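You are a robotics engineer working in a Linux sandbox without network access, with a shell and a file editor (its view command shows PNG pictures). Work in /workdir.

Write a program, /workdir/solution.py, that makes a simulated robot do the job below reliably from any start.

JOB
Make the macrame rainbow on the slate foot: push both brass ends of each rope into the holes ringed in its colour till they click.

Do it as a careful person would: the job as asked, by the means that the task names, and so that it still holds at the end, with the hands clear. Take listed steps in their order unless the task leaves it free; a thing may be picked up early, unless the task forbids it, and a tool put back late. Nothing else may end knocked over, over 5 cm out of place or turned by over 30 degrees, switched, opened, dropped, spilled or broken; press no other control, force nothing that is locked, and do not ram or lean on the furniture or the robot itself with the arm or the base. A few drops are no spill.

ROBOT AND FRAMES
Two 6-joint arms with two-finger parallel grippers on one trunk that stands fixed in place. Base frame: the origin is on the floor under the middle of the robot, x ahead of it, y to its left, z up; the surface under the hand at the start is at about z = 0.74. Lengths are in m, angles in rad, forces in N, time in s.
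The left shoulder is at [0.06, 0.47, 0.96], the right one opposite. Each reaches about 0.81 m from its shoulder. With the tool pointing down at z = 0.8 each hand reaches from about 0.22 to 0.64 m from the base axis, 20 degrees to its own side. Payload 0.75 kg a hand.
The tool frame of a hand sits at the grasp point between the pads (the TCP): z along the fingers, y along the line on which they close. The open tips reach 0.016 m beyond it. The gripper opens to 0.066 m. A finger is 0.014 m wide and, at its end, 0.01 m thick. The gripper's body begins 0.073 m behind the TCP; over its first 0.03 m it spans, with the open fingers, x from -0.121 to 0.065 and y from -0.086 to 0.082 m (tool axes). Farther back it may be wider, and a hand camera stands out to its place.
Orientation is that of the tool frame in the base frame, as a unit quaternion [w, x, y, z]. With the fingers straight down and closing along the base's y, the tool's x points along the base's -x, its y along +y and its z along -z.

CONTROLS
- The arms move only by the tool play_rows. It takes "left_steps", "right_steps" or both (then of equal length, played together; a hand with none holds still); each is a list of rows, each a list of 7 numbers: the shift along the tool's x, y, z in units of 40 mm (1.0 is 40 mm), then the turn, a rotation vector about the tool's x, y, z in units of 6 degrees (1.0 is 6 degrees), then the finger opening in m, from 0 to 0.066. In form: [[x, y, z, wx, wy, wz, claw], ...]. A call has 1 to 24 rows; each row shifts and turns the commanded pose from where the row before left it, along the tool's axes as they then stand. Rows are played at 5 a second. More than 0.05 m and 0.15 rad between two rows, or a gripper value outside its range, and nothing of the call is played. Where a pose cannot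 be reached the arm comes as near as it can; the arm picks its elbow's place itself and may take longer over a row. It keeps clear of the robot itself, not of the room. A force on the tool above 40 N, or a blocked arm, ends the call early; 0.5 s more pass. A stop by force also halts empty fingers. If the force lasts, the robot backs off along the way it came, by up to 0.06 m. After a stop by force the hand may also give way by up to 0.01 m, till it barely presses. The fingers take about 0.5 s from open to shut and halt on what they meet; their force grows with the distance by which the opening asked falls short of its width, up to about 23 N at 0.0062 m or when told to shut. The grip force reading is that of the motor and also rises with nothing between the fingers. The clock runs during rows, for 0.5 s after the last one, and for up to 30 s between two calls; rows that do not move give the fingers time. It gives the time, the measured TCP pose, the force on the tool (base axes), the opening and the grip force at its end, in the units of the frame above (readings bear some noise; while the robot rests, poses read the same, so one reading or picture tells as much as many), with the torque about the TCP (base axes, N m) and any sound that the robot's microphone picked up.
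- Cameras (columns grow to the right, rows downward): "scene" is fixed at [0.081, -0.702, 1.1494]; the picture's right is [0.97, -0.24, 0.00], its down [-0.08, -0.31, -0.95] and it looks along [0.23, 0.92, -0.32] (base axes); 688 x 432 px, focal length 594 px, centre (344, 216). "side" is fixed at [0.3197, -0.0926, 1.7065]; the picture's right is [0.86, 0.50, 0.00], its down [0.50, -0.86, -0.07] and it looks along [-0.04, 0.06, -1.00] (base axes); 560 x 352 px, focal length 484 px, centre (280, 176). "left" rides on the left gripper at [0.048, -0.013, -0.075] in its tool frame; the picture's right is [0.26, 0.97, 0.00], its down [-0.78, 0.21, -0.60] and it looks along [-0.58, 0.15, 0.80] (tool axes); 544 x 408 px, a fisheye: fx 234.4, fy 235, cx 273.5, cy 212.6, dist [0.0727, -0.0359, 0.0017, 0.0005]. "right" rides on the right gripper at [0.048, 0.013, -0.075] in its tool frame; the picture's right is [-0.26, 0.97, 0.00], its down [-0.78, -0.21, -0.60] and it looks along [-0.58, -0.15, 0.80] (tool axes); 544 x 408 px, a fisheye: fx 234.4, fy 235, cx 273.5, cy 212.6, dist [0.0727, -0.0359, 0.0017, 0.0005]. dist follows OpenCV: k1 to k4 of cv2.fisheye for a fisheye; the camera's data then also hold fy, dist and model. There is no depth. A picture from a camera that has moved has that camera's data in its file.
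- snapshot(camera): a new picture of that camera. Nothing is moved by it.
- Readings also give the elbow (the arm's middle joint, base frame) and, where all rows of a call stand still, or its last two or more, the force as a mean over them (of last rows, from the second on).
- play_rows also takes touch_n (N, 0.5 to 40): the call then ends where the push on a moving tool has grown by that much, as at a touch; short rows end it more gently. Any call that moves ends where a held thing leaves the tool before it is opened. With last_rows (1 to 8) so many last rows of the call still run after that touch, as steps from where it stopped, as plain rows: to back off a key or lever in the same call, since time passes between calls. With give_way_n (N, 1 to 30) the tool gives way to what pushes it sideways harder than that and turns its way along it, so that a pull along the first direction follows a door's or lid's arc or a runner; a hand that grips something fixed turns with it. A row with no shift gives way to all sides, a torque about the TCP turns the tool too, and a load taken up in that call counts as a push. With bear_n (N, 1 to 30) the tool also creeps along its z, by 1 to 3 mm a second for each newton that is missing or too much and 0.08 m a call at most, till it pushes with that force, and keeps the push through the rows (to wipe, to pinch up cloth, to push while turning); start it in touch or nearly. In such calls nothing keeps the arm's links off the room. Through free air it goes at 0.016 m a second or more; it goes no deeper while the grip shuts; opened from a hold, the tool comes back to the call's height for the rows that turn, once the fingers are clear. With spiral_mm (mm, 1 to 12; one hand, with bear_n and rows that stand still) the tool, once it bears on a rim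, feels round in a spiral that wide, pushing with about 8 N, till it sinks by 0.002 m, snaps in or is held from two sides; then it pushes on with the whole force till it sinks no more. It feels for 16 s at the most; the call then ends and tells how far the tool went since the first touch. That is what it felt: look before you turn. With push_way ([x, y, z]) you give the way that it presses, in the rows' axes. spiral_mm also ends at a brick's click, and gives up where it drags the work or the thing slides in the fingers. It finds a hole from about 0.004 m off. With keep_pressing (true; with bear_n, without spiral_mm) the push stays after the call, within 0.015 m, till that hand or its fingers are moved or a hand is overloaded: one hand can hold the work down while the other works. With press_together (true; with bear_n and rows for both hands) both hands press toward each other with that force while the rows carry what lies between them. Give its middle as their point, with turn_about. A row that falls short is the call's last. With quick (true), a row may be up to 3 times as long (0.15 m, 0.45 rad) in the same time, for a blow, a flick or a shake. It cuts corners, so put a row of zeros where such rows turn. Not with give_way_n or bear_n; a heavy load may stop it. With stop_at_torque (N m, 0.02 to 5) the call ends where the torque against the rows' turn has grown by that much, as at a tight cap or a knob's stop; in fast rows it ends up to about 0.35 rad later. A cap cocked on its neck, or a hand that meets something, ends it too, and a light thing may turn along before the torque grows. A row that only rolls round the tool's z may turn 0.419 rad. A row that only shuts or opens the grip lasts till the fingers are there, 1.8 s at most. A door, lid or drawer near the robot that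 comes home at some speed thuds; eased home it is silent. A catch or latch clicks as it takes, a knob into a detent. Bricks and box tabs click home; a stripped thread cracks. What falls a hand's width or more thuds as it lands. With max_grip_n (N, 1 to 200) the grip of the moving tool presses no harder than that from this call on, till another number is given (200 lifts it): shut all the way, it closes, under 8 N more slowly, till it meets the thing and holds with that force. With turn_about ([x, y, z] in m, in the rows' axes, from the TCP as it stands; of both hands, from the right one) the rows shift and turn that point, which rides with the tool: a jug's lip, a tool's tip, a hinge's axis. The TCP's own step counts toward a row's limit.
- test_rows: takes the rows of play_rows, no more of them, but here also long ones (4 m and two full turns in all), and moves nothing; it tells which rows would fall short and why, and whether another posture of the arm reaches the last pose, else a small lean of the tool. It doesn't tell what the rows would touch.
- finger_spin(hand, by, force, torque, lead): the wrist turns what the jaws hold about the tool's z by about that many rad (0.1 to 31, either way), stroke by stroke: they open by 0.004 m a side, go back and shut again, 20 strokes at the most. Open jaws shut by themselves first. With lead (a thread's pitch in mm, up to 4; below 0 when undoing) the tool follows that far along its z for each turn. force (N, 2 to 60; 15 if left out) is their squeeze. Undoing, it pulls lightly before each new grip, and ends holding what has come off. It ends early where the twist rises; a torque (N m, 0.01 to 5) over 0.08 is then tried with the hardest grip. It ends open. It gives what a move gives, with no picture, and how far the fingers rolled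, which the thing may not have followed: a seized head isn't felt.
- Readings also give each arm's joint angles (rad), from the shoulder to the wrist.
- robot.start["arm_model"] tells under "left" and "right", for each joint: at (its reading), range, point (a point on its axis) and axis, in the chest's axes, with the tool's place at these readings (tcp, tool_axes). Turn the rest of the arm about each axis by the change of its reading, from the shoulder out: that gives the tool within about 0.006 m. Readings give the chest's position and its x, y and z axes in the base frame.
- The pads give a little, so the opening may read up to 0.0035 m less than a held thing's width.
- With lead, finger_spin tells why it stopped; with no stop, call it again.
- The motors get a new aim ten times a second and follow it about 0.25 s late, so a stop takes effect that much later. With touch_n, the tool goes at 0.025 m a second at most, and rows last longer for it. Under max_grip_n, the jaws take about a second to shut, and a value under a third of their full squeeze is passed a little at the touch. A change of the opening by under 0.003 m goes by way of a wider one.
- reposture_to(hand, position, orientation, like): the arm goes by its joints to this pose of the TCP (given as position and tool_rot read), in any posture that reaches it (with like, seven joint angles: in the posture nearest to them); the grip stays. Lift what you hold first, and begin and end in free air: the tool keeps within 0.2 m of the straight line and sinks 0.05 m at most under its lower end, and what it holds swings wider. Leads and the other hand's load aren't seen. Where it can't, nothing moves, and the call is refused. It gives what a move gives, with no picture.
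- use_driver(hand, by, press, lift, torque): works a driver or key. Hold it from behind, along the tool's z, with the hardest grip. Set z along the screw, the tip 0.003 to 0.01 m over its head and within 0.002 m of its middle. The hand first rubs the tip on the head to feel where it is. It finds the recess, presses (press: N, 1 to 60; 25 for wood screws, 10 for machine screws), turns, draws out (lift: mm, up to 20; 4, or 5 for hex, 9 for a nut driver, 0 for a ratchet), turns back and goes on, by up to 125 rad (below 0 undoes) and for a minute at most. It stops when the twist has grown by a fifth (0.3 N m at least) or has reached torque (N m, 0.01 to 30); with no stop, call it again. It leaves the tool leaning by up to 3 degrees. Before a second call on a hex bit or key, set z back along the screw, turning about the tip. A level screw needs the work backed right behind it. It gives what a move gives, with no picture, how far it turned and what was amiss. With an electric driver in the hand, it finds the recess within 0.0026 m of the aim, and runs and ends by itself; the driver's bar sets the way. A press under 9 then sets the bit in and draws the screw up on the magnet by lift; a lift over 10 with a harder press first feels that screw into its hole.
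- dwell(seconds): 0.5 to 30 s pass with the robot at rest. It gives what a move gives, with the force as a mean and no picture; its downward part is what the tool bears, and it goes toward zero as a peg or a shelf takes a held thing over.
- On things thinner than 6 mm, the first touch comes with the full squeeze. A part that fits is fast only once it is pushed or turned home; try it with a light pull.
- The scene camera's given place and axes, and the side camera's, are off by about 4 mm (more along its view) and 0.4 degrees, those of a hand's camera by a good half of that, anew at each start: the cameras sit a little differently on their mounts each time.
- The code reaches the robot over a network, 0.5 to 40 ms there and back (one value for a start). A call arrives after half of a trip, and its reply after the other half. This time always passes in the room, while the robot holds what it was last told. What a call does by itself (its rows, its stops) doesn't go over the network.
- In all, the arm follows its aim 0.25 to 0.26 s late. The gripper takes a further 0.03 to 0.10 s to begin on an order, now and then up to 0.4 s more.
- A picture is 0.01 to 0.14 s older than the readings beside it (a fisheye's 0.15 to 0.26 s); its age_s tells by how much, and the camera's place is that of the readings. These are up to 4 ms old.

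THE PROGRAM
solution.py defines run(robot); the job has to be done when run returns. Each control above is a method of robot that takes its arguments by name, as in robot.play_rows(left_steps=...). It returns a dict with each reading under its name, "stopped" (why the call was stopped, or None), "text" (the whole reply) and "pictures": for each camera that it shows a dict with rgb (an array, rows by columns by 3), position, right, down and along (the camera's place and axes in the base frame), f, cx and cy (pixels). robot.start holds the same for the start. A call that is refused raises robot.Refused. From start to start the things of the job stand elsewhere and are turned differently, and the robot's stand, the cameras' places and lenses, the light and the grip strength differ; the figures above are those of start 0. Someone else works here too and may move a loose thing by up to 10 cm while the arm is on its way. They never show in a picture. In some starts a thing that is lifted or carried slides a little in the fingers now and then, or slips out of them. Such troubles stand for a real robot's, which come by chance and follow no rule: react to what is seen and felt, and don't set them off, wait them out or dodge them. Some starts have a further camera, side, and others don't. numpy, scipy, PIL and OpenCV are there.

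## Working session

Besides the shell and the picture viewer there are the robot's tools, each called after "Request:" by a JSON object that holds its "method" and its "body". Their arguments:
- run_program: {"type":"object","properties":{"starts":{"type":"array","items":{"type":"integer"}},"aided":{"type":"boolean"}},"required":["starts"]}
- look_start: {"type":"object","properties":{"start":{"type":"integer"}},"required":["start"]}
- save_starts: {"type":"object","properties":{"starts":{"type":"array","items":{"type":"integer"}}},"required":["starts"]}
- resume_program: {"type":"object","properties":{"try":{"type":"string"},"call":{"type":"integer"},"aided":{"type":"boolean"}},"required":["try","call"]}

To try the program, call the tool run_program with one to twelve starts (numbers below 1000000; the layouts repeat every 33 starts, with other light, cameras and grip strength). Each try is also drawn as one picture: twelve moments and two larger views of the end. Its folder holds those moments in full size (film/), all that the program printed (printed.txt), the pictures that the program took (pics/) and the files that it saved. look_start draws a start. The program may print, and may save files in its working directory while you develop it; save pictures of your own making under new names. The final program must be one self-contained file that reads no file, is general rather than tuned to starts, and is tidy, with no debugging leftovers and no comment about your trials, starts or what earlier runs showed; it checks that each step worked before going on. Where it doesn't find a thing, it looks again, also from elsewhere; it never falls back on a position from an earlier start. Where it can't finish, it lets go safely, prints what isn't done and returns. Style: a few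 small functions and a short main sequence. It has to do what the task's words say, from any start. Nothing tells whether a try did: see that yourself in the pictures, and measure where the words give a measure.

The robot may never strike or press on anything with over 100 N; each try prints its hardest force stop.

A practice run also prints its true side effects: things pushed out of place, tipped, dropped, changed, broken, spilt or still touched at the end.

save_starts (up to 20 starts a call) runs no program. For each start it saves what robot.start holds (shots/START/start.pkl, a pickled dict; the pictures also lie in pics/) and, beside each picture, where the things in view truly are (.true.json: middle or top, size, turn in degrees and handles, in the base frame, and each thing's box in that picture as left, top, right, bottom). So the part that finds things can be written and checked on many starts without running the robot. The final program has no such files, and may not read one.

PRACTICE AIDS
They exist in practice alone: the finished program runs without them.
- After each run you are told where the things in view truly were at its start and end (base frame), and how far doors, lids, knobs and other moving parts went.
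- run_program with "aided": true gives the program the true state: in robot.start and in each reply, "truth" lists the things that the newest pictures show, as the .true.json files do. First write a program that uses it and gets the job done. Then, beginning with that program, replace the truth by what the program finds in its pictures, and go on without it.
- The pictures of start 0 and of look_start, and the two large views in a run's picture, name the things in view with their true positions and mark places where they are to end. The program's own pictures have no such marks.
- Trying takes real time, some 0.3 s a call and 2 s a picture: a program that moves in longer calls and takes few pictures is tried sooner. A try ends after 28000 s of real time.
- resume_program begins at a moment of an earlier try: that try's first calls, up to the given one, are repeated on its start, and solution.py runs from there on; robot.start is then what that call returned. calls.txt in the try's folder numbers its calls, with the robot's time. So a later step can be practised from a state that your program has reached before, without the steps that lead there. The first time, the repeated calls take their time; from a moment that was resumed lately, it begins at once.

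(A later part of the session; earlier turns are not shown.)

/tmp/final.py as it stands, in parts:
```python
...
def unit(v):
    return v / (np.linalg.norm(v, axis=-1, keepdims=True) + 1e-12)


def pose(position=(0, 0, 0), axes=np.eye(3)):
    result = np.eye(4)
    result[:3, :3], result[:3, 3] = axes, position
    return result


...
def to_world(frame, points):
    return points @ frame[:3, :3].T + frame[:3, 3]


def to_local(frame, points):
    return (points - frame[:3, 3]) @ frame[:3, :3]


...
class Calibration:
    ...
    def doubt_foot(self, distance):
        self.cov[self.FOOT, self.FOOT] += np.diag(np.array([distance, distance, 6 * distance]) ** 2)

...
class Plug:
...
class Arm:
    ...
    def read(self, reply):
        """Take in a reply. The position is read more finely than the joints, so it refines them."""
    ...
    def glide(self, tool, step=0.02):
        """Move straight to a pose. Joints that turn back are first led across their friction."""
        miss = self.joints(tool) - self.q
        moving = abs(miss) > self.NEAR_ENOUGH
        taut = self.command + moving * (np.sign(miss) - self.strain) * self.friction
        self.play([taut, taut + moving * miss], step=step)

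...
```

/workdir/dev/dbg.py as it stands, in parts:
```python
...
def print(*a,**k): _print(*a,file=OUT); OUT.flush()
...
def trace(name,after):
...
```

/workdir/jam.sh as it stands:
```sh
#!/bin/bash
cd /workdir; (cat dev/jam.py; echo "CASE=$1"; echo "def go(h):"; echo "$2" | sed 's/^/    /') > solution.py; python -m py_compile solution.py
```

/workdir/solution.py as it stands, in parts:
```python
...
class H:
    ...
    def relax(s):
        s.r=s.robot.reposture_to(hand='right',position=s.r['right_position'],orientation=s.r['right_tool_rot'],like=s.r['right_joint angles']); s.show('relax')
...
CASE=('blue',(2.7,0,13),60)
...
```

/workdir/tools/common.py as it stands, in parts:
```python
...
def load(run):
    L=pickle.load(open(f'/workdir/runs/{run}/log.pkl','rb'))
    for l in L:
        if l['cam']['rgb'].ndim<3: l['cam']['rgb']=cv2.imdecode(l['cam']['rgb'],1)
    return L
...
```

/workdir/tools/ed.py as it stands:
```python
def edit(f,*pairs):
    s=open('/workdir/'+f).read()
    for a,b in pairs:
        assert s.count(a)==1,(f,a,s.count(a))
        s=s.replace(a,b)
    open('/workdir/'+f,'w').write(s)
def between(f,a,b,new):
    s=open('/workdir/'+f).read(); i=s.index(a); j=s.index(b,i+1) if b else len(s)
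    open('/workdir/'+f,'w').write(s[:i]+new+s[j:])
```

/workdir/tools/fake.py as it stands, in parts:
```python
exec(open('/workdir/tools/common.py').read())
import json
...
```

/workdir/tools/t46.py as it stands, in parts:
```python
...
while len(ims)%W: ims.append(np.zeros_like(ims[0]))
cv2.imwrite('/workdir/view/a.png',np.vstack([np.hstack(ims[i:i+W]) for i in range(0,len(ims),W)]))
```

Request:
{"method": "resume_program", "body": {"try": "036_start70", "call": 517, "aided": true}}

```text
start 70: the program ran to its end; ended at 664 s after 15 calls; force stops 0; side effects: rb blue rope a is still touched; rb blue rope b is still touched; rb blue rope is still touched; picture: runs/045_start70/film.png
truly, at the start (base frame, m): blue rope middle [0.315, -0.069, 0.768]; blue rope brass end middle [0.375, -0.047, 0.749], turned 154.0 degrees; blue rope brass end middle [0.37, -0.103, 0.749], turned 171.0 degrees; yellow rope middle [0.319, -0.085, 0.747]; yellow rope brass end middle [0.296, -0.003, 0.748], turned 1.0 degrees; yellow rope brass end middle [0.338, 0.0, 0.748], turned 86.0 degrees; red rope middle [0.215, -0.076, 0.747]; red rope brass end middle [0.2, 0.029, 0.748], turned -1.0 degrees; red rope brass end middle [0.24, 0.027, 0.748], turned 176.0 degrees; slate rainbow foot middle [0.488, -0.061, 0.756], turned -88.0 degrees; rainbow picture card middle [0.513, 0.193, 0.803], turned -81.0 degrees
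truly, at the end (base frame, m): blue rope middle [0.471, -0.077, 0.842]; blue rope brass end middle [0.484, -0.099, 0.786], turned -6.0 degrees; blue rope brass end middle [0.448, -0.064, 0.78], turned 7.0 degrees; yellow rope middle [0.488, -0.062, 0.858]; yellow rope brass end middle [0.486, -0.126, 0.778], turned 4.0 degrees; yellow rope brass end middle [0.486, 0.002, 0.778], turned 1.0 degrees; red rope middle [0.497, -0.061, 0.876]; red rope brass end middle [0.486, -0.153, 0.778], turned 30.0 degrees; red rope brass end middle [0.486, 0.03, 0.778], turned 1.0 degrees; slate rainbow foot middle [0.486, -0.062, 0.756], turned -90.0 degrees; white cord middle [0.616, -0.238, 0.741]; maroon cord middle [0.616, 0.048, 0.741]; rainbow picture card middle [0.513, 0.193, 0.803], turned -81.0 degrees
start    ([0.486, -0.098, 0.787], 1, -4.0) tcp [0. 0. 0.] rot [0. 0. 0.] F [-3.  2.  9.]  
p4       ([0.486, -0.098, 0.787], 1, -4.0) tcp [-0.1  0.  -0. ] rot [-0.1 -0.1  0.1] F [-1.  1.  7.]  
p8       ([0.486, -0.098, 0.787], 1, -5.0) tcp [-0.2  0.3 -0.2] rot [ 0.4  0.3 -0.3] F [-5.  5. 13.]  
p12      ([0.486, -0.098, 0.787], 1, -5.0) tcp [-0.4  0.9 -0.6] rot [ 0.8  0.7 -0.7] F [-2.  3. 13.]  
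p16      ([0.485, -0.098, 0.787], 2, -5.0) tcp [-0.6  1.3 -0.6] rot [ 1.1  1.2 -0.9] F [ 0.  3. 15.]  
p20      ([0.485, -0.098, 0.786], 3, -6.0) tcp [-1.1  1.7 -0.6] rot [ 1.6  1.7 -1.6] F [ 3.  3. 18.]  
p23      ([0.485, -0.098, 0.786], 4, -6.0) tcp [-2.   2.  -0.8] rot [ 2.   2.1 -2.2] F [ 5.  3. 20.]  
p23      ([0.484, -0.099, 0.786], 5, -6.0) tcp [-2.2  2.4 -1.2] rot [ 2.4  2.1 -2.4] F [ 6.  4. 24.]
```

```bash
cd /workdir && python - <<'EOF'
exec(open('/workdir/tools/common.py').read())
ims=[]
for run,n in (('036_start70',518),('036_start70',539),('034_start37',443),('035_start83',589),('033_start36',438),('033_start43',711)):
    L=load(run); i=max(k for k,l in enumerate(L) if l['call']<n); l=L[i]
    im=l['cam']['rgb'][...,::-1].copy(); cv2.putText(im,f'{run} {n}',(5,20),0,0.6,(0,255,0),2); ims.append(im)
    foot=[t for k in L[:i+1] for t in k['truth'] if 'slate' in t['name']][-1]
    print(run,n,foot['centre'],foot['yaw'],[(t['centre'],t['tilt']) for t in l['truth'] if 'blue rope brass' in t['name']])
cv2.imwrite('view/a.png',np.vstack([np.hstack(ims[i:i+3]) for i in (0,3)]))
EOF
```

```text
036_start70 518 [0.486, -0.061, 0.756] -90.0 [([0.485, -0.097, 0.795], 0), ([0.449, -0.065, 0.785], 19)]
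036_start70 539 [0.484, -0.063, 0.756] -91.0 [([0.479, -0.098, 0.794], 0), ([0.446, -0.065, 0.783], 15)]
034_start37 443 [0.486, -0.062, 0.756] -89.0 [([0.483, -0.098, 0.795], 0), ([0.449, -0.066, 0.784], 18)]
035_start83 589 [0.473, -0.072, 0.756] -93.0 [([0.468, -0.108, 0.794], 5), ([0.435, -0.071, 0.779], 11)]
033_start36 438 [0.502, -0.081, 0.756] -96.0 [([0.496, -0.117, 0.796], 2), ([0.466, -0.081, 0.784], 22)]
033_start43 711 [0.459, -0.053, 0.756] -92.0 [([0.455, -0.09, 0.795], 1), ([0.422, -0.053, 0.782], 20)]
```

View /workdir/view/a.png

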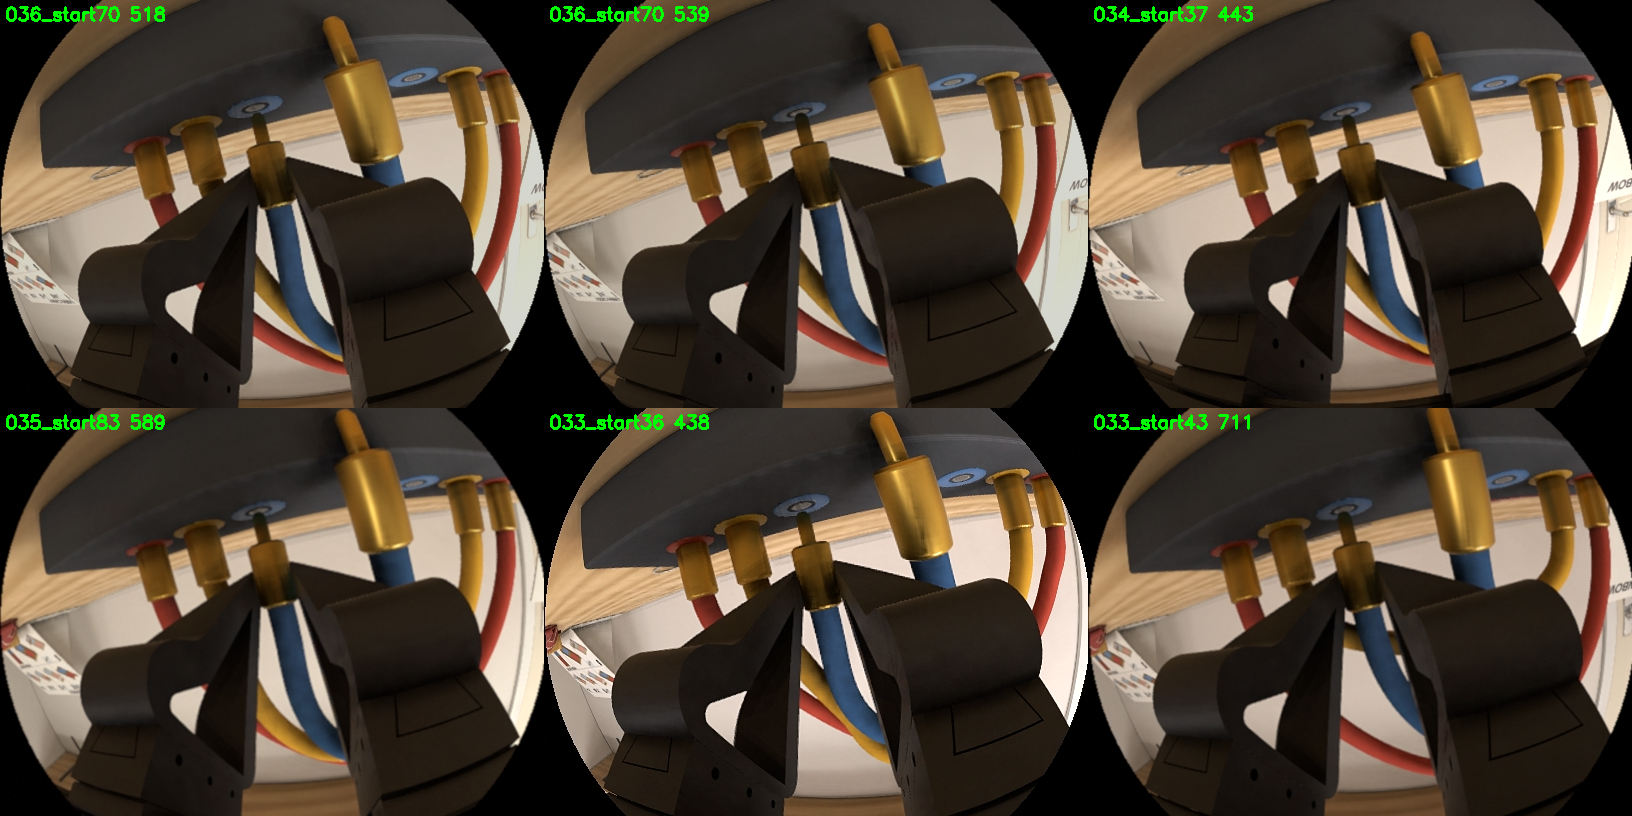

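```bash
cd /workdir && grep -h -B12 "press_again OK" runs/033_start43/trace.txt runs/035_start83/trace.txt | grep "snap\|press \|comes_out\|press_again"; ./jam.sh "('red',(4.5,0,10.1),64.8)" "for n in (4,8,12,16,20,23,23): h.bear('p%d'%n,[h.row()]*4,n=n,lean=0.3)"
```

```text
   [743 924.6 play_rows] {'heard': 'snap'}
[743 925s v143] press True depth 20.9 (10.1s)
[750 935s v143] press_again OK (40.8s)
   [616 794.6 play_rows] {'heard': 'snap'}
[616 795s v119] press True depth 17.1 (8.3s)
[623 804s v119] press_again OK (29.1s)
```

Request:
{"method": "resume_program", "body": {"try": "036_start102", "call": 165, "aided": true}}

```text
start 102: the program ran to its end; ended at 212 s after 9 calls; force stops 0; side effects: rb red rope a is still touched; picture: runs/046_start102/film.png
truly, at the start (base frame, m): blue rope middle [0.361, -0.104, 0.747]; blue rope brass end middle [0.373, -0.042, 0.748], turned -31.0 degrees; blue rope brass end middle [0.408, -0.061, 0.748], turned 152.0 degrees; yellow rope middle [0.273, -0.009, 0.747]; yellow rope brass end middle [0.284, 0.078, 0.748], turned -107.0 degrees; yellow rope brass end middle [0.321, 0.06, 0.748], turned -135.0 degrees; red rope middle [0.249, -0.322, 0.753]; red rope brass end middle [0.338, -0.266, 0.749], turned -9.0 degrees; red rope brass end middle [0.335, -0.325, 0.749], turned 26.0 degrees; rainbow picture card middle [0.431, 0.202, 0.803], turned -104.0 degrees; white cord middle [0.616, -0.238, 0.741]; slate rainbow foot middle [0.504, -0.08, 0.756], turned -95.0 degrees
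truly, at the end (base frame, m): blue rope middle [0.361, -0.104, 0.747]; blue rope brass end middle [0.373, -0.042, 0.748], turned -32.0 degrees; blue rope brass end middle [0.408, -0.061, 0.748], turned 152.0 degrees; yellow rope middle [0.273, -0.009, 0.747]; yellow rope brass end middle [0.284, 0.078, 0.748], turned -107.0 degrees; yellow rope brass end middle [0.321, 0.06, 0.748], turned -135.0 degrees; red rope middle [0.526, -0.087, 0.872]; red rope brass end middle [0.512, 0.011, 0.778], turned 167.0 degrees; red rope brass end middle [0.497, -0.172, 0.778], turned -154.0 degrees; slate rainbow foot middle [0.504, -0.08, 0.756], turned -95.0 degrees; maroon cord middle [0.616, 0.048, 0.741]; rainbow picture card middle [0.431, 0.202, 0.803], turned -104.0 degrees; white cord middle [0.616, -0.238, 0.741]
start    ([0.512, 0.011, 0.785], 1, 168.0) tcp [0. 0. 0.] rot [0. 0. 0.] F [ 6. -8. -3.]  
p4       ([0.512, 0.011, 0.785], 1, 168.0) tcp [-0.1  0.4 -0.1] rot [ 1.   0.2 -0.5] F [-0.  0.  4.]  
p8       ([0.512, 0.011, 0.783], 1, 168.0) tcp [-0.8  0.7 -2. ] rot [ 0.8  1.  -0.5] F [-5.  4. 10.]  
p12      ([0.512, 0.011, 0.782], 1, 167.0) tcp [-1.2  0.6 -2.7] rot [ 1.   1.6 -0.6] F [-2.  4. 13.]  
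p16      ([0.512, 0.011, 0.778], 1, 167.0) tcp [-1.3  0.7 -7.3] rot [ 1.2  1.9 -0.7] F [-0.  3. 13.] snap 
CLICK
```

Request:
{"method": "resume_program", "body": {"try": "036_start101", "call": 86, "aided": true}}

```text
start 101: the program ran to its end; ended at 105 s after 15 calls; force stops 0; side effects: rb red rope b is still touched; picture: runs/047_start101/film.png
truly, at the start (base frame, m): blue rope middle [0.397, -0.155, 0.747]; blue rope brass end middle [0.382, -0.094, 0.748], turned -115.0 degrees; blue rope brass end middle [0.421, -0.096, 0.748], turned 177.0 degrees; yellow rope middle [0.346, -0.049, 0.747]; yellow rope brass end middle [0.338, 0.036, 0.748], turned -24.0 degrees; yellow rope brass end middle [0.377, 0.03, 0.748], turned 175.0 degrees; red rope middle [0.267, -0.077, 0.747]; red rope brass end middle [0.262, 0.028, 0.748], turned -3.0 degrees; red rope brass end middle [0.301, 0.025, 0.748], turned 174.0 degrees; rainbow picture card middle [0.425, 0.189, 0.803], turned -95.0 degrees; slate rainbow foot middle [0.512, -0.08, 0.756], turned -96.0 degrees
truly, at the end (base frame, m): blue rope middle [0.397, -0.155, 0.747]; blue rope brass end middle [0.382, -0.094, 0.748], turned -4.0 degrees; blue rope brass end middle [0.421, -0.096, 0.748], turned 178.0 degrees; yellow rope middle [0.346, -0.048, 0.747]; yellow rope brass end middle [0.338, 0.037, 0.748], turned -8.0 degrees; yellow rope brass end middle [0.377, 0.03, 0.748], turned 173.0 degrees; red rope middle [0.526, -0.052, 0.847]; red rope brass end middle [0.459, -0.031, 0.754], turned 42.0 degrees; red rope brass end middle [0.519, 0.011, 0.783], turned 11.0 degrees; slate rainbow foot middle [0.512, -0.08, 0.756], turned -96.0 degrees; maroon cord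 middle [0.616, 0.048, 0.741]; rainbow picture card middle [0.425, 0.189, 0.803], turned -95.0 degrees; white cord middle [0.616, -0.238, 0.741]
start    ([0.521, 0.012, 0.788], 1, 12.0) tcp [0. 0. 0.] rot [0. 0. 0.] F [ 9. -6. -3.]  
p4       ([0.521, 0.011, 0.788], 1, 12.0) tcp [-0.4  0.3 -0.5] rot [ 0.6  0.4 -0.2] F [ 6. -2.  3.]  
p8       ([0.521, 0.011, 0.785], 2, 12.0) tcp [-0.7  0.5 -4.1] rot [ 0.9  1.2 -0.1] F [3. 1. 7.]  
p12      ([0.521, 0.011, 0.783], 3, 12.0) tcp [-1.1  0.5 -5.7] rot [ 1.2  2.3 -0.5] F [ 0.  2. 11.]  
p16      ([0.52, 0.011, 0.783], 4, 11.0) tcp [-1.6  0.7 -6.2] rot [ 1.5  3.2 -0.8] F [ 4. -0. 13.]  
p20      ([0.52, 0.011, 0.783], 5, 11.0) tcp [-2.3  0.3 -6.9] rot [ 1.7  4.  -1. ] F [ 7. -0. 17.]  
p23      ([0.52, 0.011, 0.783], 6, 11.0) tcp [-2.8  0.6 -7.4] rot [ 2.3  4.6 -1.4] F [ 6.  0. 21.]  
p23      ([0.519, 0.011, 0.783], 8, 11.0) tcp [-3.7  0.7 -8. ] rot [ 2.8  5.1 -1.4] F [ 9. -2. 22.]
```

Request:
{"method": "resume_program", "body": {"try": "032_start33", "call": 186, "aided": true}}

```text
start 33: the program ran to its end; ended at 221 s after 9 calls; force stops 0; side effects: rb red rope b is still touched; rb red rope is still touched; picture: runs/048_start33/film.png
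truly, at the start (base frame, m): blue rope middle [0.357, -0.038, 0.747]; blue rope brass end middle [0.352, 0.025, 0.748], turned -15.0 degrees; blue rope brass end middle [0.391, 0.016, 0.748], turned 168.0 degrees; yellow rope middle [0.242, -0.026, 0.757]; yellow rope brass end middle [0.26, 0.057, 0.748], turned -114.0 degrees; yellow rope brass end middle [0.305, 0.031, 0.748], turned 157.0 degrees; red rope middle [0.247, -0.117, 0.753]; red rope brass end middle [0.198, -0.015, 0.748], turned -154.0 degrees; red rope brass end middle [0.264, -0.019, 0.748], turned 178.0 degrees; rainbow picture card middle [0.504, 0.179, 0.803], turned -79.0 degrees; slate rainbow foot middle [0.508, -0.08, 0.756], turned -107.0 degrees; maroon cord middle [0.616, 0.048, 0.741]
truly, at the end (base frame, m): blue rope middle [0.357, -0.038, 0.747]; blue rope brass end middle [0.352, 0.025, 0.748], turned -15.0 degrees; blue rope brass end middle [0.391, 0.016, 0.748], turned 168.0 degrees; yellow rope middle [0.331, -0.32, 0.751]; yellow rope brass end middle [0.372, -0.249, 0.748], turned -17.0 degrees; yellow rope brass end middle [0.342, -0.234, 0.749], turned -5.0 degrees; red rope middle [0.524, -0.035, 0.852]; red rope brass end middle [0.473, -0.001, 0.753], turned 29.0 degrees; red rope brass end middle [0.534, 0.008, 0.778], turned 2.0 degrees; slate rainbow foot middle [0.508, -0.08, 0.756], turned -107.0 degrees; maroon cord middle [0.616, 0.048, 0.741]; rainbow picture card middle [0.504, 0.179, 0.803], turned -79.0 degrees; white cord middle [0.616, -0.238, 0.741]
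start    ([0.536, 0.009, 0.787], 3, 2.0) tcp [0. 0. 0.] rot [0. 0. 0.] F [-12.  13.   7.]  
p4       ([0.535, 0.008, 0.785], 2, 3.0) tcp [-0.5 -0.2 -3.1] rot [0.3 0.5 0.3] F [ 3. -6.  3.]  
p8       ([0.535, 0.008, 0.784], 2, 2.0) tcp [-1.1 -0.1 -4.3] rot [1.  1.3 0.2] F [-0. -1.  8.]  
p12      ([0.535, 0.008, 0.783], 1, 2.0) tcp [-1.8 -0.4 -5.9] rot [1.3 2.2 0.1] F [-1.  1. 11.]  
p16      ([0.534, 0.008, 0.778], 3, 2.0) tcp [ -3.3  -0.6 -11. ] rot [1.8 2.8 0.5] F [ 8. -6. 10.] snap 
CLICK
```

```bash
cd /workdir && cat > tools/t50.py <<'EOF'
import pickle,sys,glob,re,numpy as np
from scipy.spatial.transform import Rotation
out=[]
for f in sorted(glob.glob('/workdir/runs/%s*/trace.txt'%sys.argv[1])):
    run=f.split('/')[-2]; L=pickle.load(open(f.replace('trace.txt','log.pkl'),'rb'))
    first=None; bears=0; col=None
    for l in open(f):
        if 'loose_ends' in l: col=l.split()[4]
        if 'carry_first' in l: first=(int(l.split('heading')[1].split()[0]),int(l.split('side')[1].split()[0]))
        if 'carry_second' in l: first=None
        if 'bear F' in l: bears+=1
        if m:=re.match(r'\[\d+ \d+s v(\d+)\] press (True|False)',l):
            if first and col==sys.argv[2]:
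                i=int(m[1]); e=L[i]; foot=[t for k in L[:i+1] for t in k['truth'] if 'slate' in t['name']][-1]
                R=Rotation.from_euler('z',(foot['yaw']+180)%180-90,degrees=True).as_matrix()
                P=[((np.array(t['centre'])-foot['centre'])@R*1000+[0,0,756],t['tilt']) for t in e['truth'] if col+' rope brass' in t['name']]
                P.sort(key=lambda p:abs(p[0][0])+abs(p[0][2]-795))
                if len(P)==2 and 'held' in e: out.append((P[1][0][2],'%s h%d s%d other x%.0f dy%.0f z%.0f t%d ang %.0f cz %.0f %s%d'%(run[1:].replace('start',''),*first,P[1][0][0],abs(P[1][0][1]-P[0][0][1]),P[1][0][2],P[1][1],np.degrees(np.arctan2(e['held'][1][0],e['held'][1][2])),e['held'][0][2]*1000,'ok' if m[2]=='True' else 'STUCK',bears)))
                first=None
            bears=0
for o in sorted(out): print(o[1])
EOF
python tools/t50.py '03[3-6]' blue
```

```text
35_83 h0 s-1 other x-38 dy35 z779 t11 ang 61 cz 14 STUCK3
33_15 h0 s1 other x-39 dy34 z780 t14 ang 61 cz 15 ok2
33_43 h0 s-1 other x-37 dy36 z782 t20 ang 64 cz 14 STUCK3
33_5 h0 s-1 other x-37 dy32 z783 t24 ang 62 cz 13 ok1
34_38 h0 s-1 other x-37 dy32 z783 t24 ang 63 cz 15 ok1
34_76 h0 s1 other x-36 dy29 z783 t24 ang 56 cz 17 ok1
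35_69 h0 s-1 other x-37 dy33 z783 t21 ang 72 cz 15 ok1
36_85 h0 s-1 other x-37 dy32 z783 t23 ang 62 cz 14 ok1
33_36 h0 s-1 other x-36 dy33 z784 t22 ang 62 cz 14 STUCK3
34_37 h0 s-1 other x-37 dy33 z784 t18 ang 62 cz 14 STUCK3
35_34 h0 s-1 other x-36 dy33 z784 t26 ang 61 cz 17 ok1
35_77 h0 s-1 other x-37 dy31 z784 t21 ang 62 cz 15 ok1
36_66 h0 s1 other x-36 dy34 z784 t21 ang 64 cz 14 ok1
36_82 h0 s1 other x-36 dy33 z784 t20 ang 61 cz 14 ok1
33_10 h0 s-1 other x-36 dy38 z785 t22 ang 62 cz 14 ok1
34_33 h0 s-1 other x-36 dy32 z785 t23 ang 60 cz 13 ok1
34_71 h0 s-1 other x-35 dy32 z785 t26 ang 63 cz 14 ok1
35_72 h0 s1 other x-36 dy32 z785 t23 ang 63 cz 16 ok1
35_75 h0 s1 other x-36 dy34 z785 t24 ang 56 cz 15 ok1
36_102 h0 s-1 other x-37 dy32 z785 t21 ang 64 cz 15 ok1
36_70 h0 s-1 other x-37 dy32 z785 t19 ang 60 cz 13 STUCK3
33_34 h0 s1 other x-35 dy34 z786 t24 ang 53 cz 15 ok1
36_100 h0 s1 other x-34 dy36 z786 t25 ang 62 cz 15 ok1
33_40 h0 s-1 other x-35 dy34 z787 t23 ang 63 cz 14 ok1
34_49 h0 s-1 other x-34 dy31 z787 t24 ang 62 cz 13 ok1
34_52 h0 s-1 other x-34 dy32 z787 t26 ang 60 cz 15 ok1
36_101 h0 s-1 other x-34 dy32 z787 t26 ang 61 cz 14 ok1
36_86 h0 s-1 other x-34 dy33 z787 t27 ang 61 cz 13 ok1
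35_73 h0 s-1 other x-34 dy33 z788 t26 ang 63 cz 12 ok1
35_80 h0 s-1 other x-34 dy32 z788 t25 ang 61 cz 13 ok1
33_33 h0 s-1 other x-6 dy33 z791 t15 ang 67 cz 14 ok1
33_46 h0 s-1 other x-17 dy32 z791 t19 ang 60 cz 13 ok1
33_51 h0 s1 other x-8 dy34 z791 t15 ang 58 cz 14 ok1
34_13 h0 s-1 other x-5 dy33 z791 t14 ang 66 cz 17 ok1
34_16 h0 s1 other x-10 dy34 z791 t16 ang 65 cz 15 ok1
34_46 h0 s-1 other x-16 dy31 z791 t18 ang 63 cz 12 ok1
34_67 h0 s-1 other x-21 dy31 z791 t21 ang 61 cz 16 ok1
35_68 h0 s-1 other x-17 dy30 z791 t19 ang 58 cz 16 ok2
35_78 h0 s-1 other x-18 dy30 z791 t21 ang 62 cz 15 ok1
36_109 h0 s1 other x6 dy30 z791 t14 ang 60 cz 14 ok1
36_84 h0 s-1 other x-8 dy34 z791 t14 ang 64 cz 11 ok1
35_74 h0 s-1 other x-7 dy33 z792 t10 ang 61 cz 11 ok1
35_81 h0 s-1 other x1 dy35 z792 t8 ang 69 cz 14 ok1
36_107 h0 s-1 other x-7 dy34 z792 t10 ang 63 cz 13 ok1
36_87 h0 s1 other x-13 dy30 z792 t13 ang 62 cz 13 ok1
```

```bash
cd /workdir && ./jam.sh "('blue',(2.7,0,13),60)" "h.bear('p',[h.row()]*4,n=12,lean=0.2)
for t in (-1.5,1.5,1.5,-1.5): h.bear('tw%.1f'%t,[h.row(twist=t)]*8,n=16,lean=0.2)"
```

```text
(no output)
```

Request:
{"method": "resume_program", "body": {"try": "036_start70", "call": 517, "aided": true}}

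```text
start 70: the program ran to its end; ended at 664 s after 11 calls; force stops 0; side effects: rb blue rope a is still touched; rb blue rope b is still touched; rb blue rope is still touched; rb yellow rope is still touched; picture: runs/049_start70/film.png
truly, at the start (base frame, m): blue rope middle [0.315, -0.069, 0.768]; blue rope brass end middle [0.375, -0.047, 0.749], turned 154.0 degrees; blue rope brass end middle [0.37, -0.103, 0.749], turned 171.0 degrees; yellow rope middle [0.319, -0.085, 0.747]; yellow rope brass end middle [0.296, -0.003, 0.748], turned 1.0 degrees; yellow rope brass end middle [0.338, 0.0, 0.748], turned 86.0 degrees; red rope middle [0.215, -0.076, 0.747]; red rope brass end middle [0.2, 0.029, 0.748], turned -1.0 degrees; red rope brass end middle [0.24, 0.027, 0.748], turned 176.0 degrees; slate rainbow foot middle [0.488, -0.061, 0.756], turned -88.0 degrees; rainbow picture card middle [0.513, 0.193, 0.803], turned -81.0 degrees
truly, at the end (base frame, m): blue rope middle [0.478, -0.076, 0.84]; blue rope brass end middle [0.486, -0.099, 0.784], turned -5.0 degrees; blue rope brass end middle [0.449, -0.064, 0.78], turned 8.0 degrees; yellow rope middle [0.488, -0.063, 0.858]; yellow rope brass end middle [0.487, -0.126, 0.778], turned 6.0 degrees; yellow rope brass end middle [0.486, 0.002, 0.778], turned 1.0 degrees; red rope middle [0.497, -0.061, 0.876]; red rope brass end middle [0.486, -0.153, 0.778], turned 30.0 degrees; red rope brass end middle [0.486, 0.03, 0.778], turned 1.0 degrees; slate rainbow foot middle [0.486, -0.062, 0.756], turned -90.0 degrees; white cord middle [0.616, -0.238, 0.741]; maroon cord middle [0.616, 0.048, 0.741]; rainbow picture card middle [0.513, 0.193, 0.803], turned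 -81.0 degrees
start    ([0.486, -0.098, 0.787], 1, -4.0) tcp [0. 0. 0.] rot [0. 0. 0.] F [-3.  2.  9.]  
p        ([0.486, -0.098, 0.787], 0, -4.0) tcp [ 0.2  0.4 -0.3] rot [ 0.7  0.6 -0.4] F [-4.  4. 13.]  
tw-1.5   ([0.485, -0.098, 0.785], 2, 7.0) tcp [ 0.4  4.3 -1.5] rot [ 1.   1.9 10.3] F [-3.  4. 16.]  
tw1.5    ([0.486, -0.099, 0.785], 3, -4.0) tcp [-0.5  2.9 -2. ] rot [ 3.3  1.  -0.8] F [ 4.  3. 15.]  
tw1.5    ([0.486, -0.099, 0.784], 3, -15.0) tcp [-0.3 -0.3 -2.9] rot [  3.2   0.4 -12.5] F [ 7.  2. 16.]  
tw-1.5   ([0.486, -0.099, 0.784], 3, -5.0) tcp [ 0.6  1.5 -2.1] rot [ 2.7 -1.2 -2.3] F [ 7. -2. 16.]
```

```bash
cd /workdir && python - <<'EOF'
exec(open('tools/ed.py').read())
between('src/p4.py','def press(arm, held):','def resists_pull','''def bear_down(arm, held, outward):
    """Push ever harder. The wrist yields outwards, which would tip the plug and wedge it, so the push leans back."""
    start = arm.tool
    for force in (4, 8, 12, 15, 18, 21):
        drift = (to_local(start, to_world(arm.tool, held.centre)) - held.centre) @ outward
        way = unit(held.axis - np.clip(0.2 + drift / 0.006, -0.2, 0.6) * outward)
        reply = arm.robot.play_rows(right_steps=[[0] * 7] * 4, bear_n=force, give_way_n=1, push_way=way.tolist(),
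                                    turn_about=held.tip().tolist())
        if arm.read(reply)["stopped"] or arm.clicked:
            return


def press(arm, held):
    """Press the pin down till it clicks; if it sticks, ease off and try again with the plug tipped either way."""
    entry, outward = arm.tool, np.cross(held.axis, Y)
    bear_down(arm, held, outward)
    for aim in (0.002, -0.002):
        if not arm.clicked and arm.width > 0.0125:
            arm.relax()
            arm.glide(entry @ pose(aim * outward + 0.002 * held.axis), 0.003)
            bear_down(arm, held, outward)
    arm.calibration.doubt_foot(0.002)


''')
EOF
cat > dev/jam2.py <<'EOF'

class Tap:
    def __init__(s,robot):
        s.r=robot; s.Refused=robot.Refused; s.start={**robot.start,'pictures':robot.snapshot(camera='right')['pictures']}; s.reposture_to=robot.reposture_to; s.snapshot=robot.snapshot; s.arm=None
    def play_rows(s,**k):
        r=s.r.play_rows(**k); a=s.arm; a.read(r); p=to_world(a.tool,s.held.centre)
        P=sorted([t for t in s.r.snapshot(camera='right')['truth'] if 'brass' in t['name'] and t['tilt']<20 and t['centre'][2]>0.775],key=lambda t:np.linalg.norm(t['centre']-p))
        d=to_local(s.entry,p)-s.held.centre; out=np.cross(s.held.axis,Y)
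        print('%s: z%d t%d d%.1f/%.1f F%.0f%s'%(k.get('bear_n','mv'),round(P[0]['centre'][2]*1000),P[0]['tilt'],1000*d@out,1000*d@s.held.axis,r['right_ft_force'][2],' SNAP' if 'snap' in str(r.get('heard')) else ''),end=' | ')
        return r
def run(robot):
    tap=Tap(robot); arm=tap.arm=Arm(tap); arm.opening=0
    c,ang,offset=CASE; held=tap.held=Plug(np.array(c)/1000,np.array([np.sin(np.radians(ang)),0,np.cos(np.radians(ang))])); tap.entry=arm.tool
    if offset:
        out=np.cross(held.axis,Y)
        tap.play_rows(right_steps=[[*(out*offset/40/2),0,0,0,0]]*2+[[0]*7]*2)
    press(arm,held); print(arm.clicked)
EOF
cat > jam2.sh <<'EOF'
#!/bin/bash
cd /workdir; (cat src/p?.py dev/jam2.py; echo "CASE=$1") > solution.py; python -m py_compile solution.py
EOF
chmod +x jam2.sh; ./jam2.sh "((4.3,0,13),62.7,0)"
```

```text
(no output)
```

Request:
{"method": "resume_program", "body": {"try": "036_start101", "call": 86, "aided": true}}

```text
start 101: the program ran to its end; ended at 102 s after 9 calls; force stops 0; side effects: rb red rope b is still touched; picture: runs/050_start101/film.png
truly, at the start (base frame, m): blue rope middle [0.397, -0.155, 0.747]; blue rope brass end middle [0.382, -0.094, 0.748], turned -115.0 degrees; blue rope brass end middle [0.421, -0.096, 0.748], turned 177.0 degrees; yellow rope middle [0.346, -0.049, 0.747]; yellow rope brass end middle [0.338, 0.036, 0.748], turned -24.0 degrees; yellow rope brass end middle [0.377, 0.03, 0.748], turned 175.0 degrees; red rope middle [0.267, -0.077, 0.747]; red rope brass end middle [0.262, 0.028, 0.748], turned -3.0 degrees; red rope brass end middle [0.301, 0.025, 0.748], turned 174.0 degrees; rainbow picture card middle [0.425, 0.189, 0.803], turned -95.0 degrees; slate rainbow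 foot middle [0.512, -0.08, 0.756], turned -96.0 degrees
truly, at the end (base frame, m): blue rope middle [0.397, -0.155, 0.747]; blue rope brass end middle [0.382, -0.094, 0.748], turned -4.0 degrees; blue rope brass end middle [0.421, -0.096, 0.748], turned 178.0 degrees; yellow rope middle [0.346, -0.048, 0.747]; yellow rope brass end middle [0.338, 0.037, 0.748], turned -8.0 degrees; yellow rope brass end middle [0.377, 0.03, 0.748], turned 173.0 degrees; red rope middle [0.535, -0.047, 0.844]; red rope brass end middle [0.46, -0.03, 0.754], turned 42.0 degrees; red rope brass end middle [0.521, 0.012, 0.779], turned 12.0 degrees; slate rainbow foot middle [0.512, -0.08, 0.756], turned -96.0 degrees; maroon cord middle [0.616, 0.048, 0.741]; rainbow picture card middle [0.425, 0.189, 0.803], turned -95.0 degrees; white cord middle [0.616, -0.238, 0.741]
4: z788 t1 d-0.2/0.3 F4 | 8: z784 t2 d-0.2/4.6 F9 | 12: z782 t2 d-0.4/6.2 F13 | 15: z779 t2 d-0.1/9.7 F11 SNAP | True
```

Request:
{"method": "resume_program", "body": {"try": "037_start26", "call": 114, "aided": true}}

```text
start 26: the program ran to its end; ended at 150 s after 11 calls; force stops 0; side effects: rb red rope b is still touched; rb red rope is still touched; picture: runs/051_start26/film.png
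truly, at the start (base frame, m): blue rope middle [0.348, -0.103, 0.747]; blue rope brass end middle [0.344, -0.04, 0.748], turned -16.0 degrees; blue rope brass end middle [0.383, -0.05, 0.748], turned 166.0 degrees; yellow rope middle [0.291, -0.245, 0.747]; yellow rope brass end middle [0.277, -0.163, 0.753], turned 85.0 degrees; yellow rope brass end middle [0.315, -0.163, 0.748], turned -180.0 degrees; red rope middle [0.258, -0.072, 0.747]; red rope brass end middle [0.188, 0.01, 0.748], turned 34.0 degrees; red rope brass end middle [0.223, 0.029, 0.748], turned -151.0 degrees; rainbow picture card middle [0.407, 0.169, 0.803], turned -111.0 degrees; slate rainbow foot middle [0.493, -0.093, 0.756], turned -91.0 degrees; white cord middle [0.616, -0.238, 0.741]; maroon cord middle [0.616, 0.048, 0.741]
truly, at the end (base frame, m): blue rope middle [0.379, -0.112, 0.747]; blue rope brass end middle [0.341, -0.06, 0.748], turned 17.0 degrees; blue rope brass end middle [0.386, -0.047, 0.748], turned -168.0 degrees; yellow rope middle [0.405, -0.41, 0.747]; yellow rope brass end middle [0.389, -0.306, 0.748], turned 176.0 degrees; yellow rope brass end middle [0.506, -0.386, 0.748], turned -60.0 degrees; red rope middle [0.517, -0.053, 0.838]; red rope brass end middle [0.437, -0.024, 0.752], turned 45.0 degrees; red rope brass end middle [0.494, 0.0, 0.779], turned 23.0 degrees; slate rainbow foot middle [0.493, -0.093, 0.756], turned -91.0 degrees; maroon cord middle [0.616, 0.048, 0.741]; rainbow picture card middle [0.407, 0.169, 0.803], turned -111.0 degrees; white cord middle [0.616, -0.238, 0.741]
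4: z785 t1 d-0.4/2.8 F7 | 8: z783 t1 d-0.3/5.1 F12 | 12: z783 t2 d0.4/5.8 F12 | 15: z782 t2 d0.5/6.7 F16 | 18: z779 t2 d-0.0/10.1 F14 SNAP | True
```

```bash
cd /workdir && ./jam2.sh "((4.3,0,13),62.7,5)"
```

```text
(no output)
```

Request:
{"method": "resume_program", "body": {"try": "037_start26", "call": 114, "aided": true}}

```text
start 26: the program ran to its end; ended at 153 s after 15 calls; force stops 0; side effects: rb red rope b is still touched; rb red rope is still touched; picture: runs/052_start26/film.png
truly, at the start (base frame, m): blue rope middle [0.348, -0.103, 0.747]; blue rope brass end middle [0.344, -0.04, 0.748], turned -16.0 degrees; blue rope brass end middle [0.383, -0.05, 0.748], turned 166.0 degrees; yellow rope middle [0.291, -0.245, 0.747]; yellow rope brass end middle [0.277, -0.163, 0.753], turned 85.0 degrees; yellow rope brass end middle [0.315, -0.163, 0.748], turned -180.0 degrees; red rope middle [0.258, -0.072, 0.747]; red rope brass end middle [0.188, 0.01, 0.748], turned 34.0 degrees; red rope brass end middle [0.223, 0.029, 0.748], turned -151.0 degrees; rainbow picture card middle [0.407, 0.169, 0.803], turned -111.0 degrees; slate rainbow foot middle [0.493, -0.093, 0.756], turned -91.0 degrees; white cord middle [0.616, -0.238, 0.741]; maroon cord middle [0.616, 0.048, 0.741]
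truly, at the end (base frame, m): blue rope middle [0.379, -0.112, 0.747]; blue rope brass end middle [0.341, -0.06, 0.748], turned 17.0 degrees; blue rope brass end middle [0.386, -0.047, 0.748], turned -168.0 degrees; yellow rope middle [0.405, -0.41, 0.747]; yellow rope brass end middle [0.389, -0.306, 0.748], turned 176.0 degrees; yellow rope brass end middle [0.506, -0.386, 0.748], turned -60.0 degrees; red rope middle [0.518, -0.053, 0.837]; red rope brass end middle [0.436, -0.024, 0.752], turned 45.0 degrees; red rope brass end middle [0.495, 0.0, 0.779], turned 23.0 degrees; slate rainbow foot middle [0.493, -0.093, 0.756], turned -91.0 degrees; maroon cord middle [0.616, 0.048, 0.741]; rainbow picture card middle [0.407, 0.169, 0.803], turned -111.0 degrees; white cord middle [0.616, -0.238, 0.741]
mv: z784 t2 d0.4/3.9 F8 | 4: z784 t2 d0.5/4.0 F7 | 8: z784 t3 d0.9/4.8 F12 | 12: z784 t4 d1.4/5.1 F12 | 15: z783 t4 d1.4/6.0 F14 | 18: z782 t3 d1.1/6.7 F15 | 21: z779 t3 d0.3/9.8 F18 SNAP | True
```

```bash
cd /workdir && ./jam2.sh "((2.7,0,13),60,0)"
```

```text
(no output)
```

Request:
{"method": "resume_program", "body": {"try": "036_start70", "call": 517, "aided": true}}

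```text
start 70: the program ran to its end; ended at 683 s after 43 calls; force stops 0; side effects: rb blue rope a is still touched; rb blue rope b is still touched; rb blue rope is still touched; rb yellow rope is still touched; picture: runs/053_start70/film.png
truly, at the start (base frame, m): blue rope middle [0.315, -0.069, 0.768]; blue rope brass end middle [0.375, -0.047, 0.749], turned 154.0 degrees; blue rope brass end middle [0.37, -0.103, 0.749], turned 171.0 degrees; yellow rope middle [0.319, -0.085, 0.747]; yellow rope brass end middle [0.296, -0.003, 0.748], turned 1.0 degrees; yellow rope brass end middle [0.338, 0.0, 0.748], turned 86.0 degrees; red rope middle [0.215, -0.076, 0.747]; red rope brass end middle [0.2, 0.029, 0.748], turned -1.0 degrees; red rope brass end middle [0.24, 0.027, 0.748], turned 176.0 degrees; slate rainbow foot middle [0.488, -0.061, 0.756], turned -88.0 degrees; rainbow picture card middle [0.513, 0.193, 0.803], turned -81.0 degrees
truly, at the end (base frame, m): blue rope middle [0.474, -0.076, 0.842]; blue rope brass end middle [0.486, -0.098, 0.786], turned -5.0 degrees; blue rope brass end middle [0.448, -0.064, 0.78], turned 8.0 degrees; yellow rope middle [0.488, -0.063, 0.858]; yellow rope brass end middle [0.486, -0.126, 0.778], turned 4.0 degrees; yellow rope brass end middle [0.486, 0.002, 0.778], turned 1.0 degrees; red rope middle [0.497, -0.061, 0.876]; red rope brass end middle [0.486, -0.153, 0.778], turned 30.0 degrees; red rope brass end middle [0.486, 0.03, 0.778], turned 0.0 degrees; slate rainbow foot middle [0.486, -0.062, 0.756], turned -90.0 degrees; white cord middle [0.616, -0.238, 0.741]; maroon cord middle [0.616, 0.048, 0.741]; rainbow picture card middle [0.513, 0.193, 0.803], turned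 -81.0 degrees
4: z787 t1 d-0.1/-0.0 F7 | 8: z787 t1 d0.0/0.1 F12 | 12: z787 t1 d-0.1/0.2 F11 | 15: z787 t2 d-0.5/0.6 F17 | 18: z786 t2 d-0.6/0.6 F17 | 21: z786 t2 d-0.4/0.8 F20 | mv: z787 t0 d0.1/0.2 F9 | 4: z787 t0 d0.2/0.1 F5 | 8: z787 t0 d0.5/0.2 F11 | 12: z786 t1 d0.2/0.4 F12 | 15: z786 t1 d0.1/0.5 F16 | 18: z786 t1 d0.2/0.6 F15 | 21: z786 t2 d0.0/0.7 F20 | mv: z787 t0 d0.3/0.1 F4 | 4: z787 t0 d0.3/0.1 F10 | 8: z787 t0 d0.3/0.1 F10 | 12: z787 t0 d0.4/0.1 F14 | 15: z787 t1 d0.3/0.2 F14 | 18: z787 t1 d-0.1/0.1 F17 | 21: z786 t1 d-0.0/0.3 F22 | False
```

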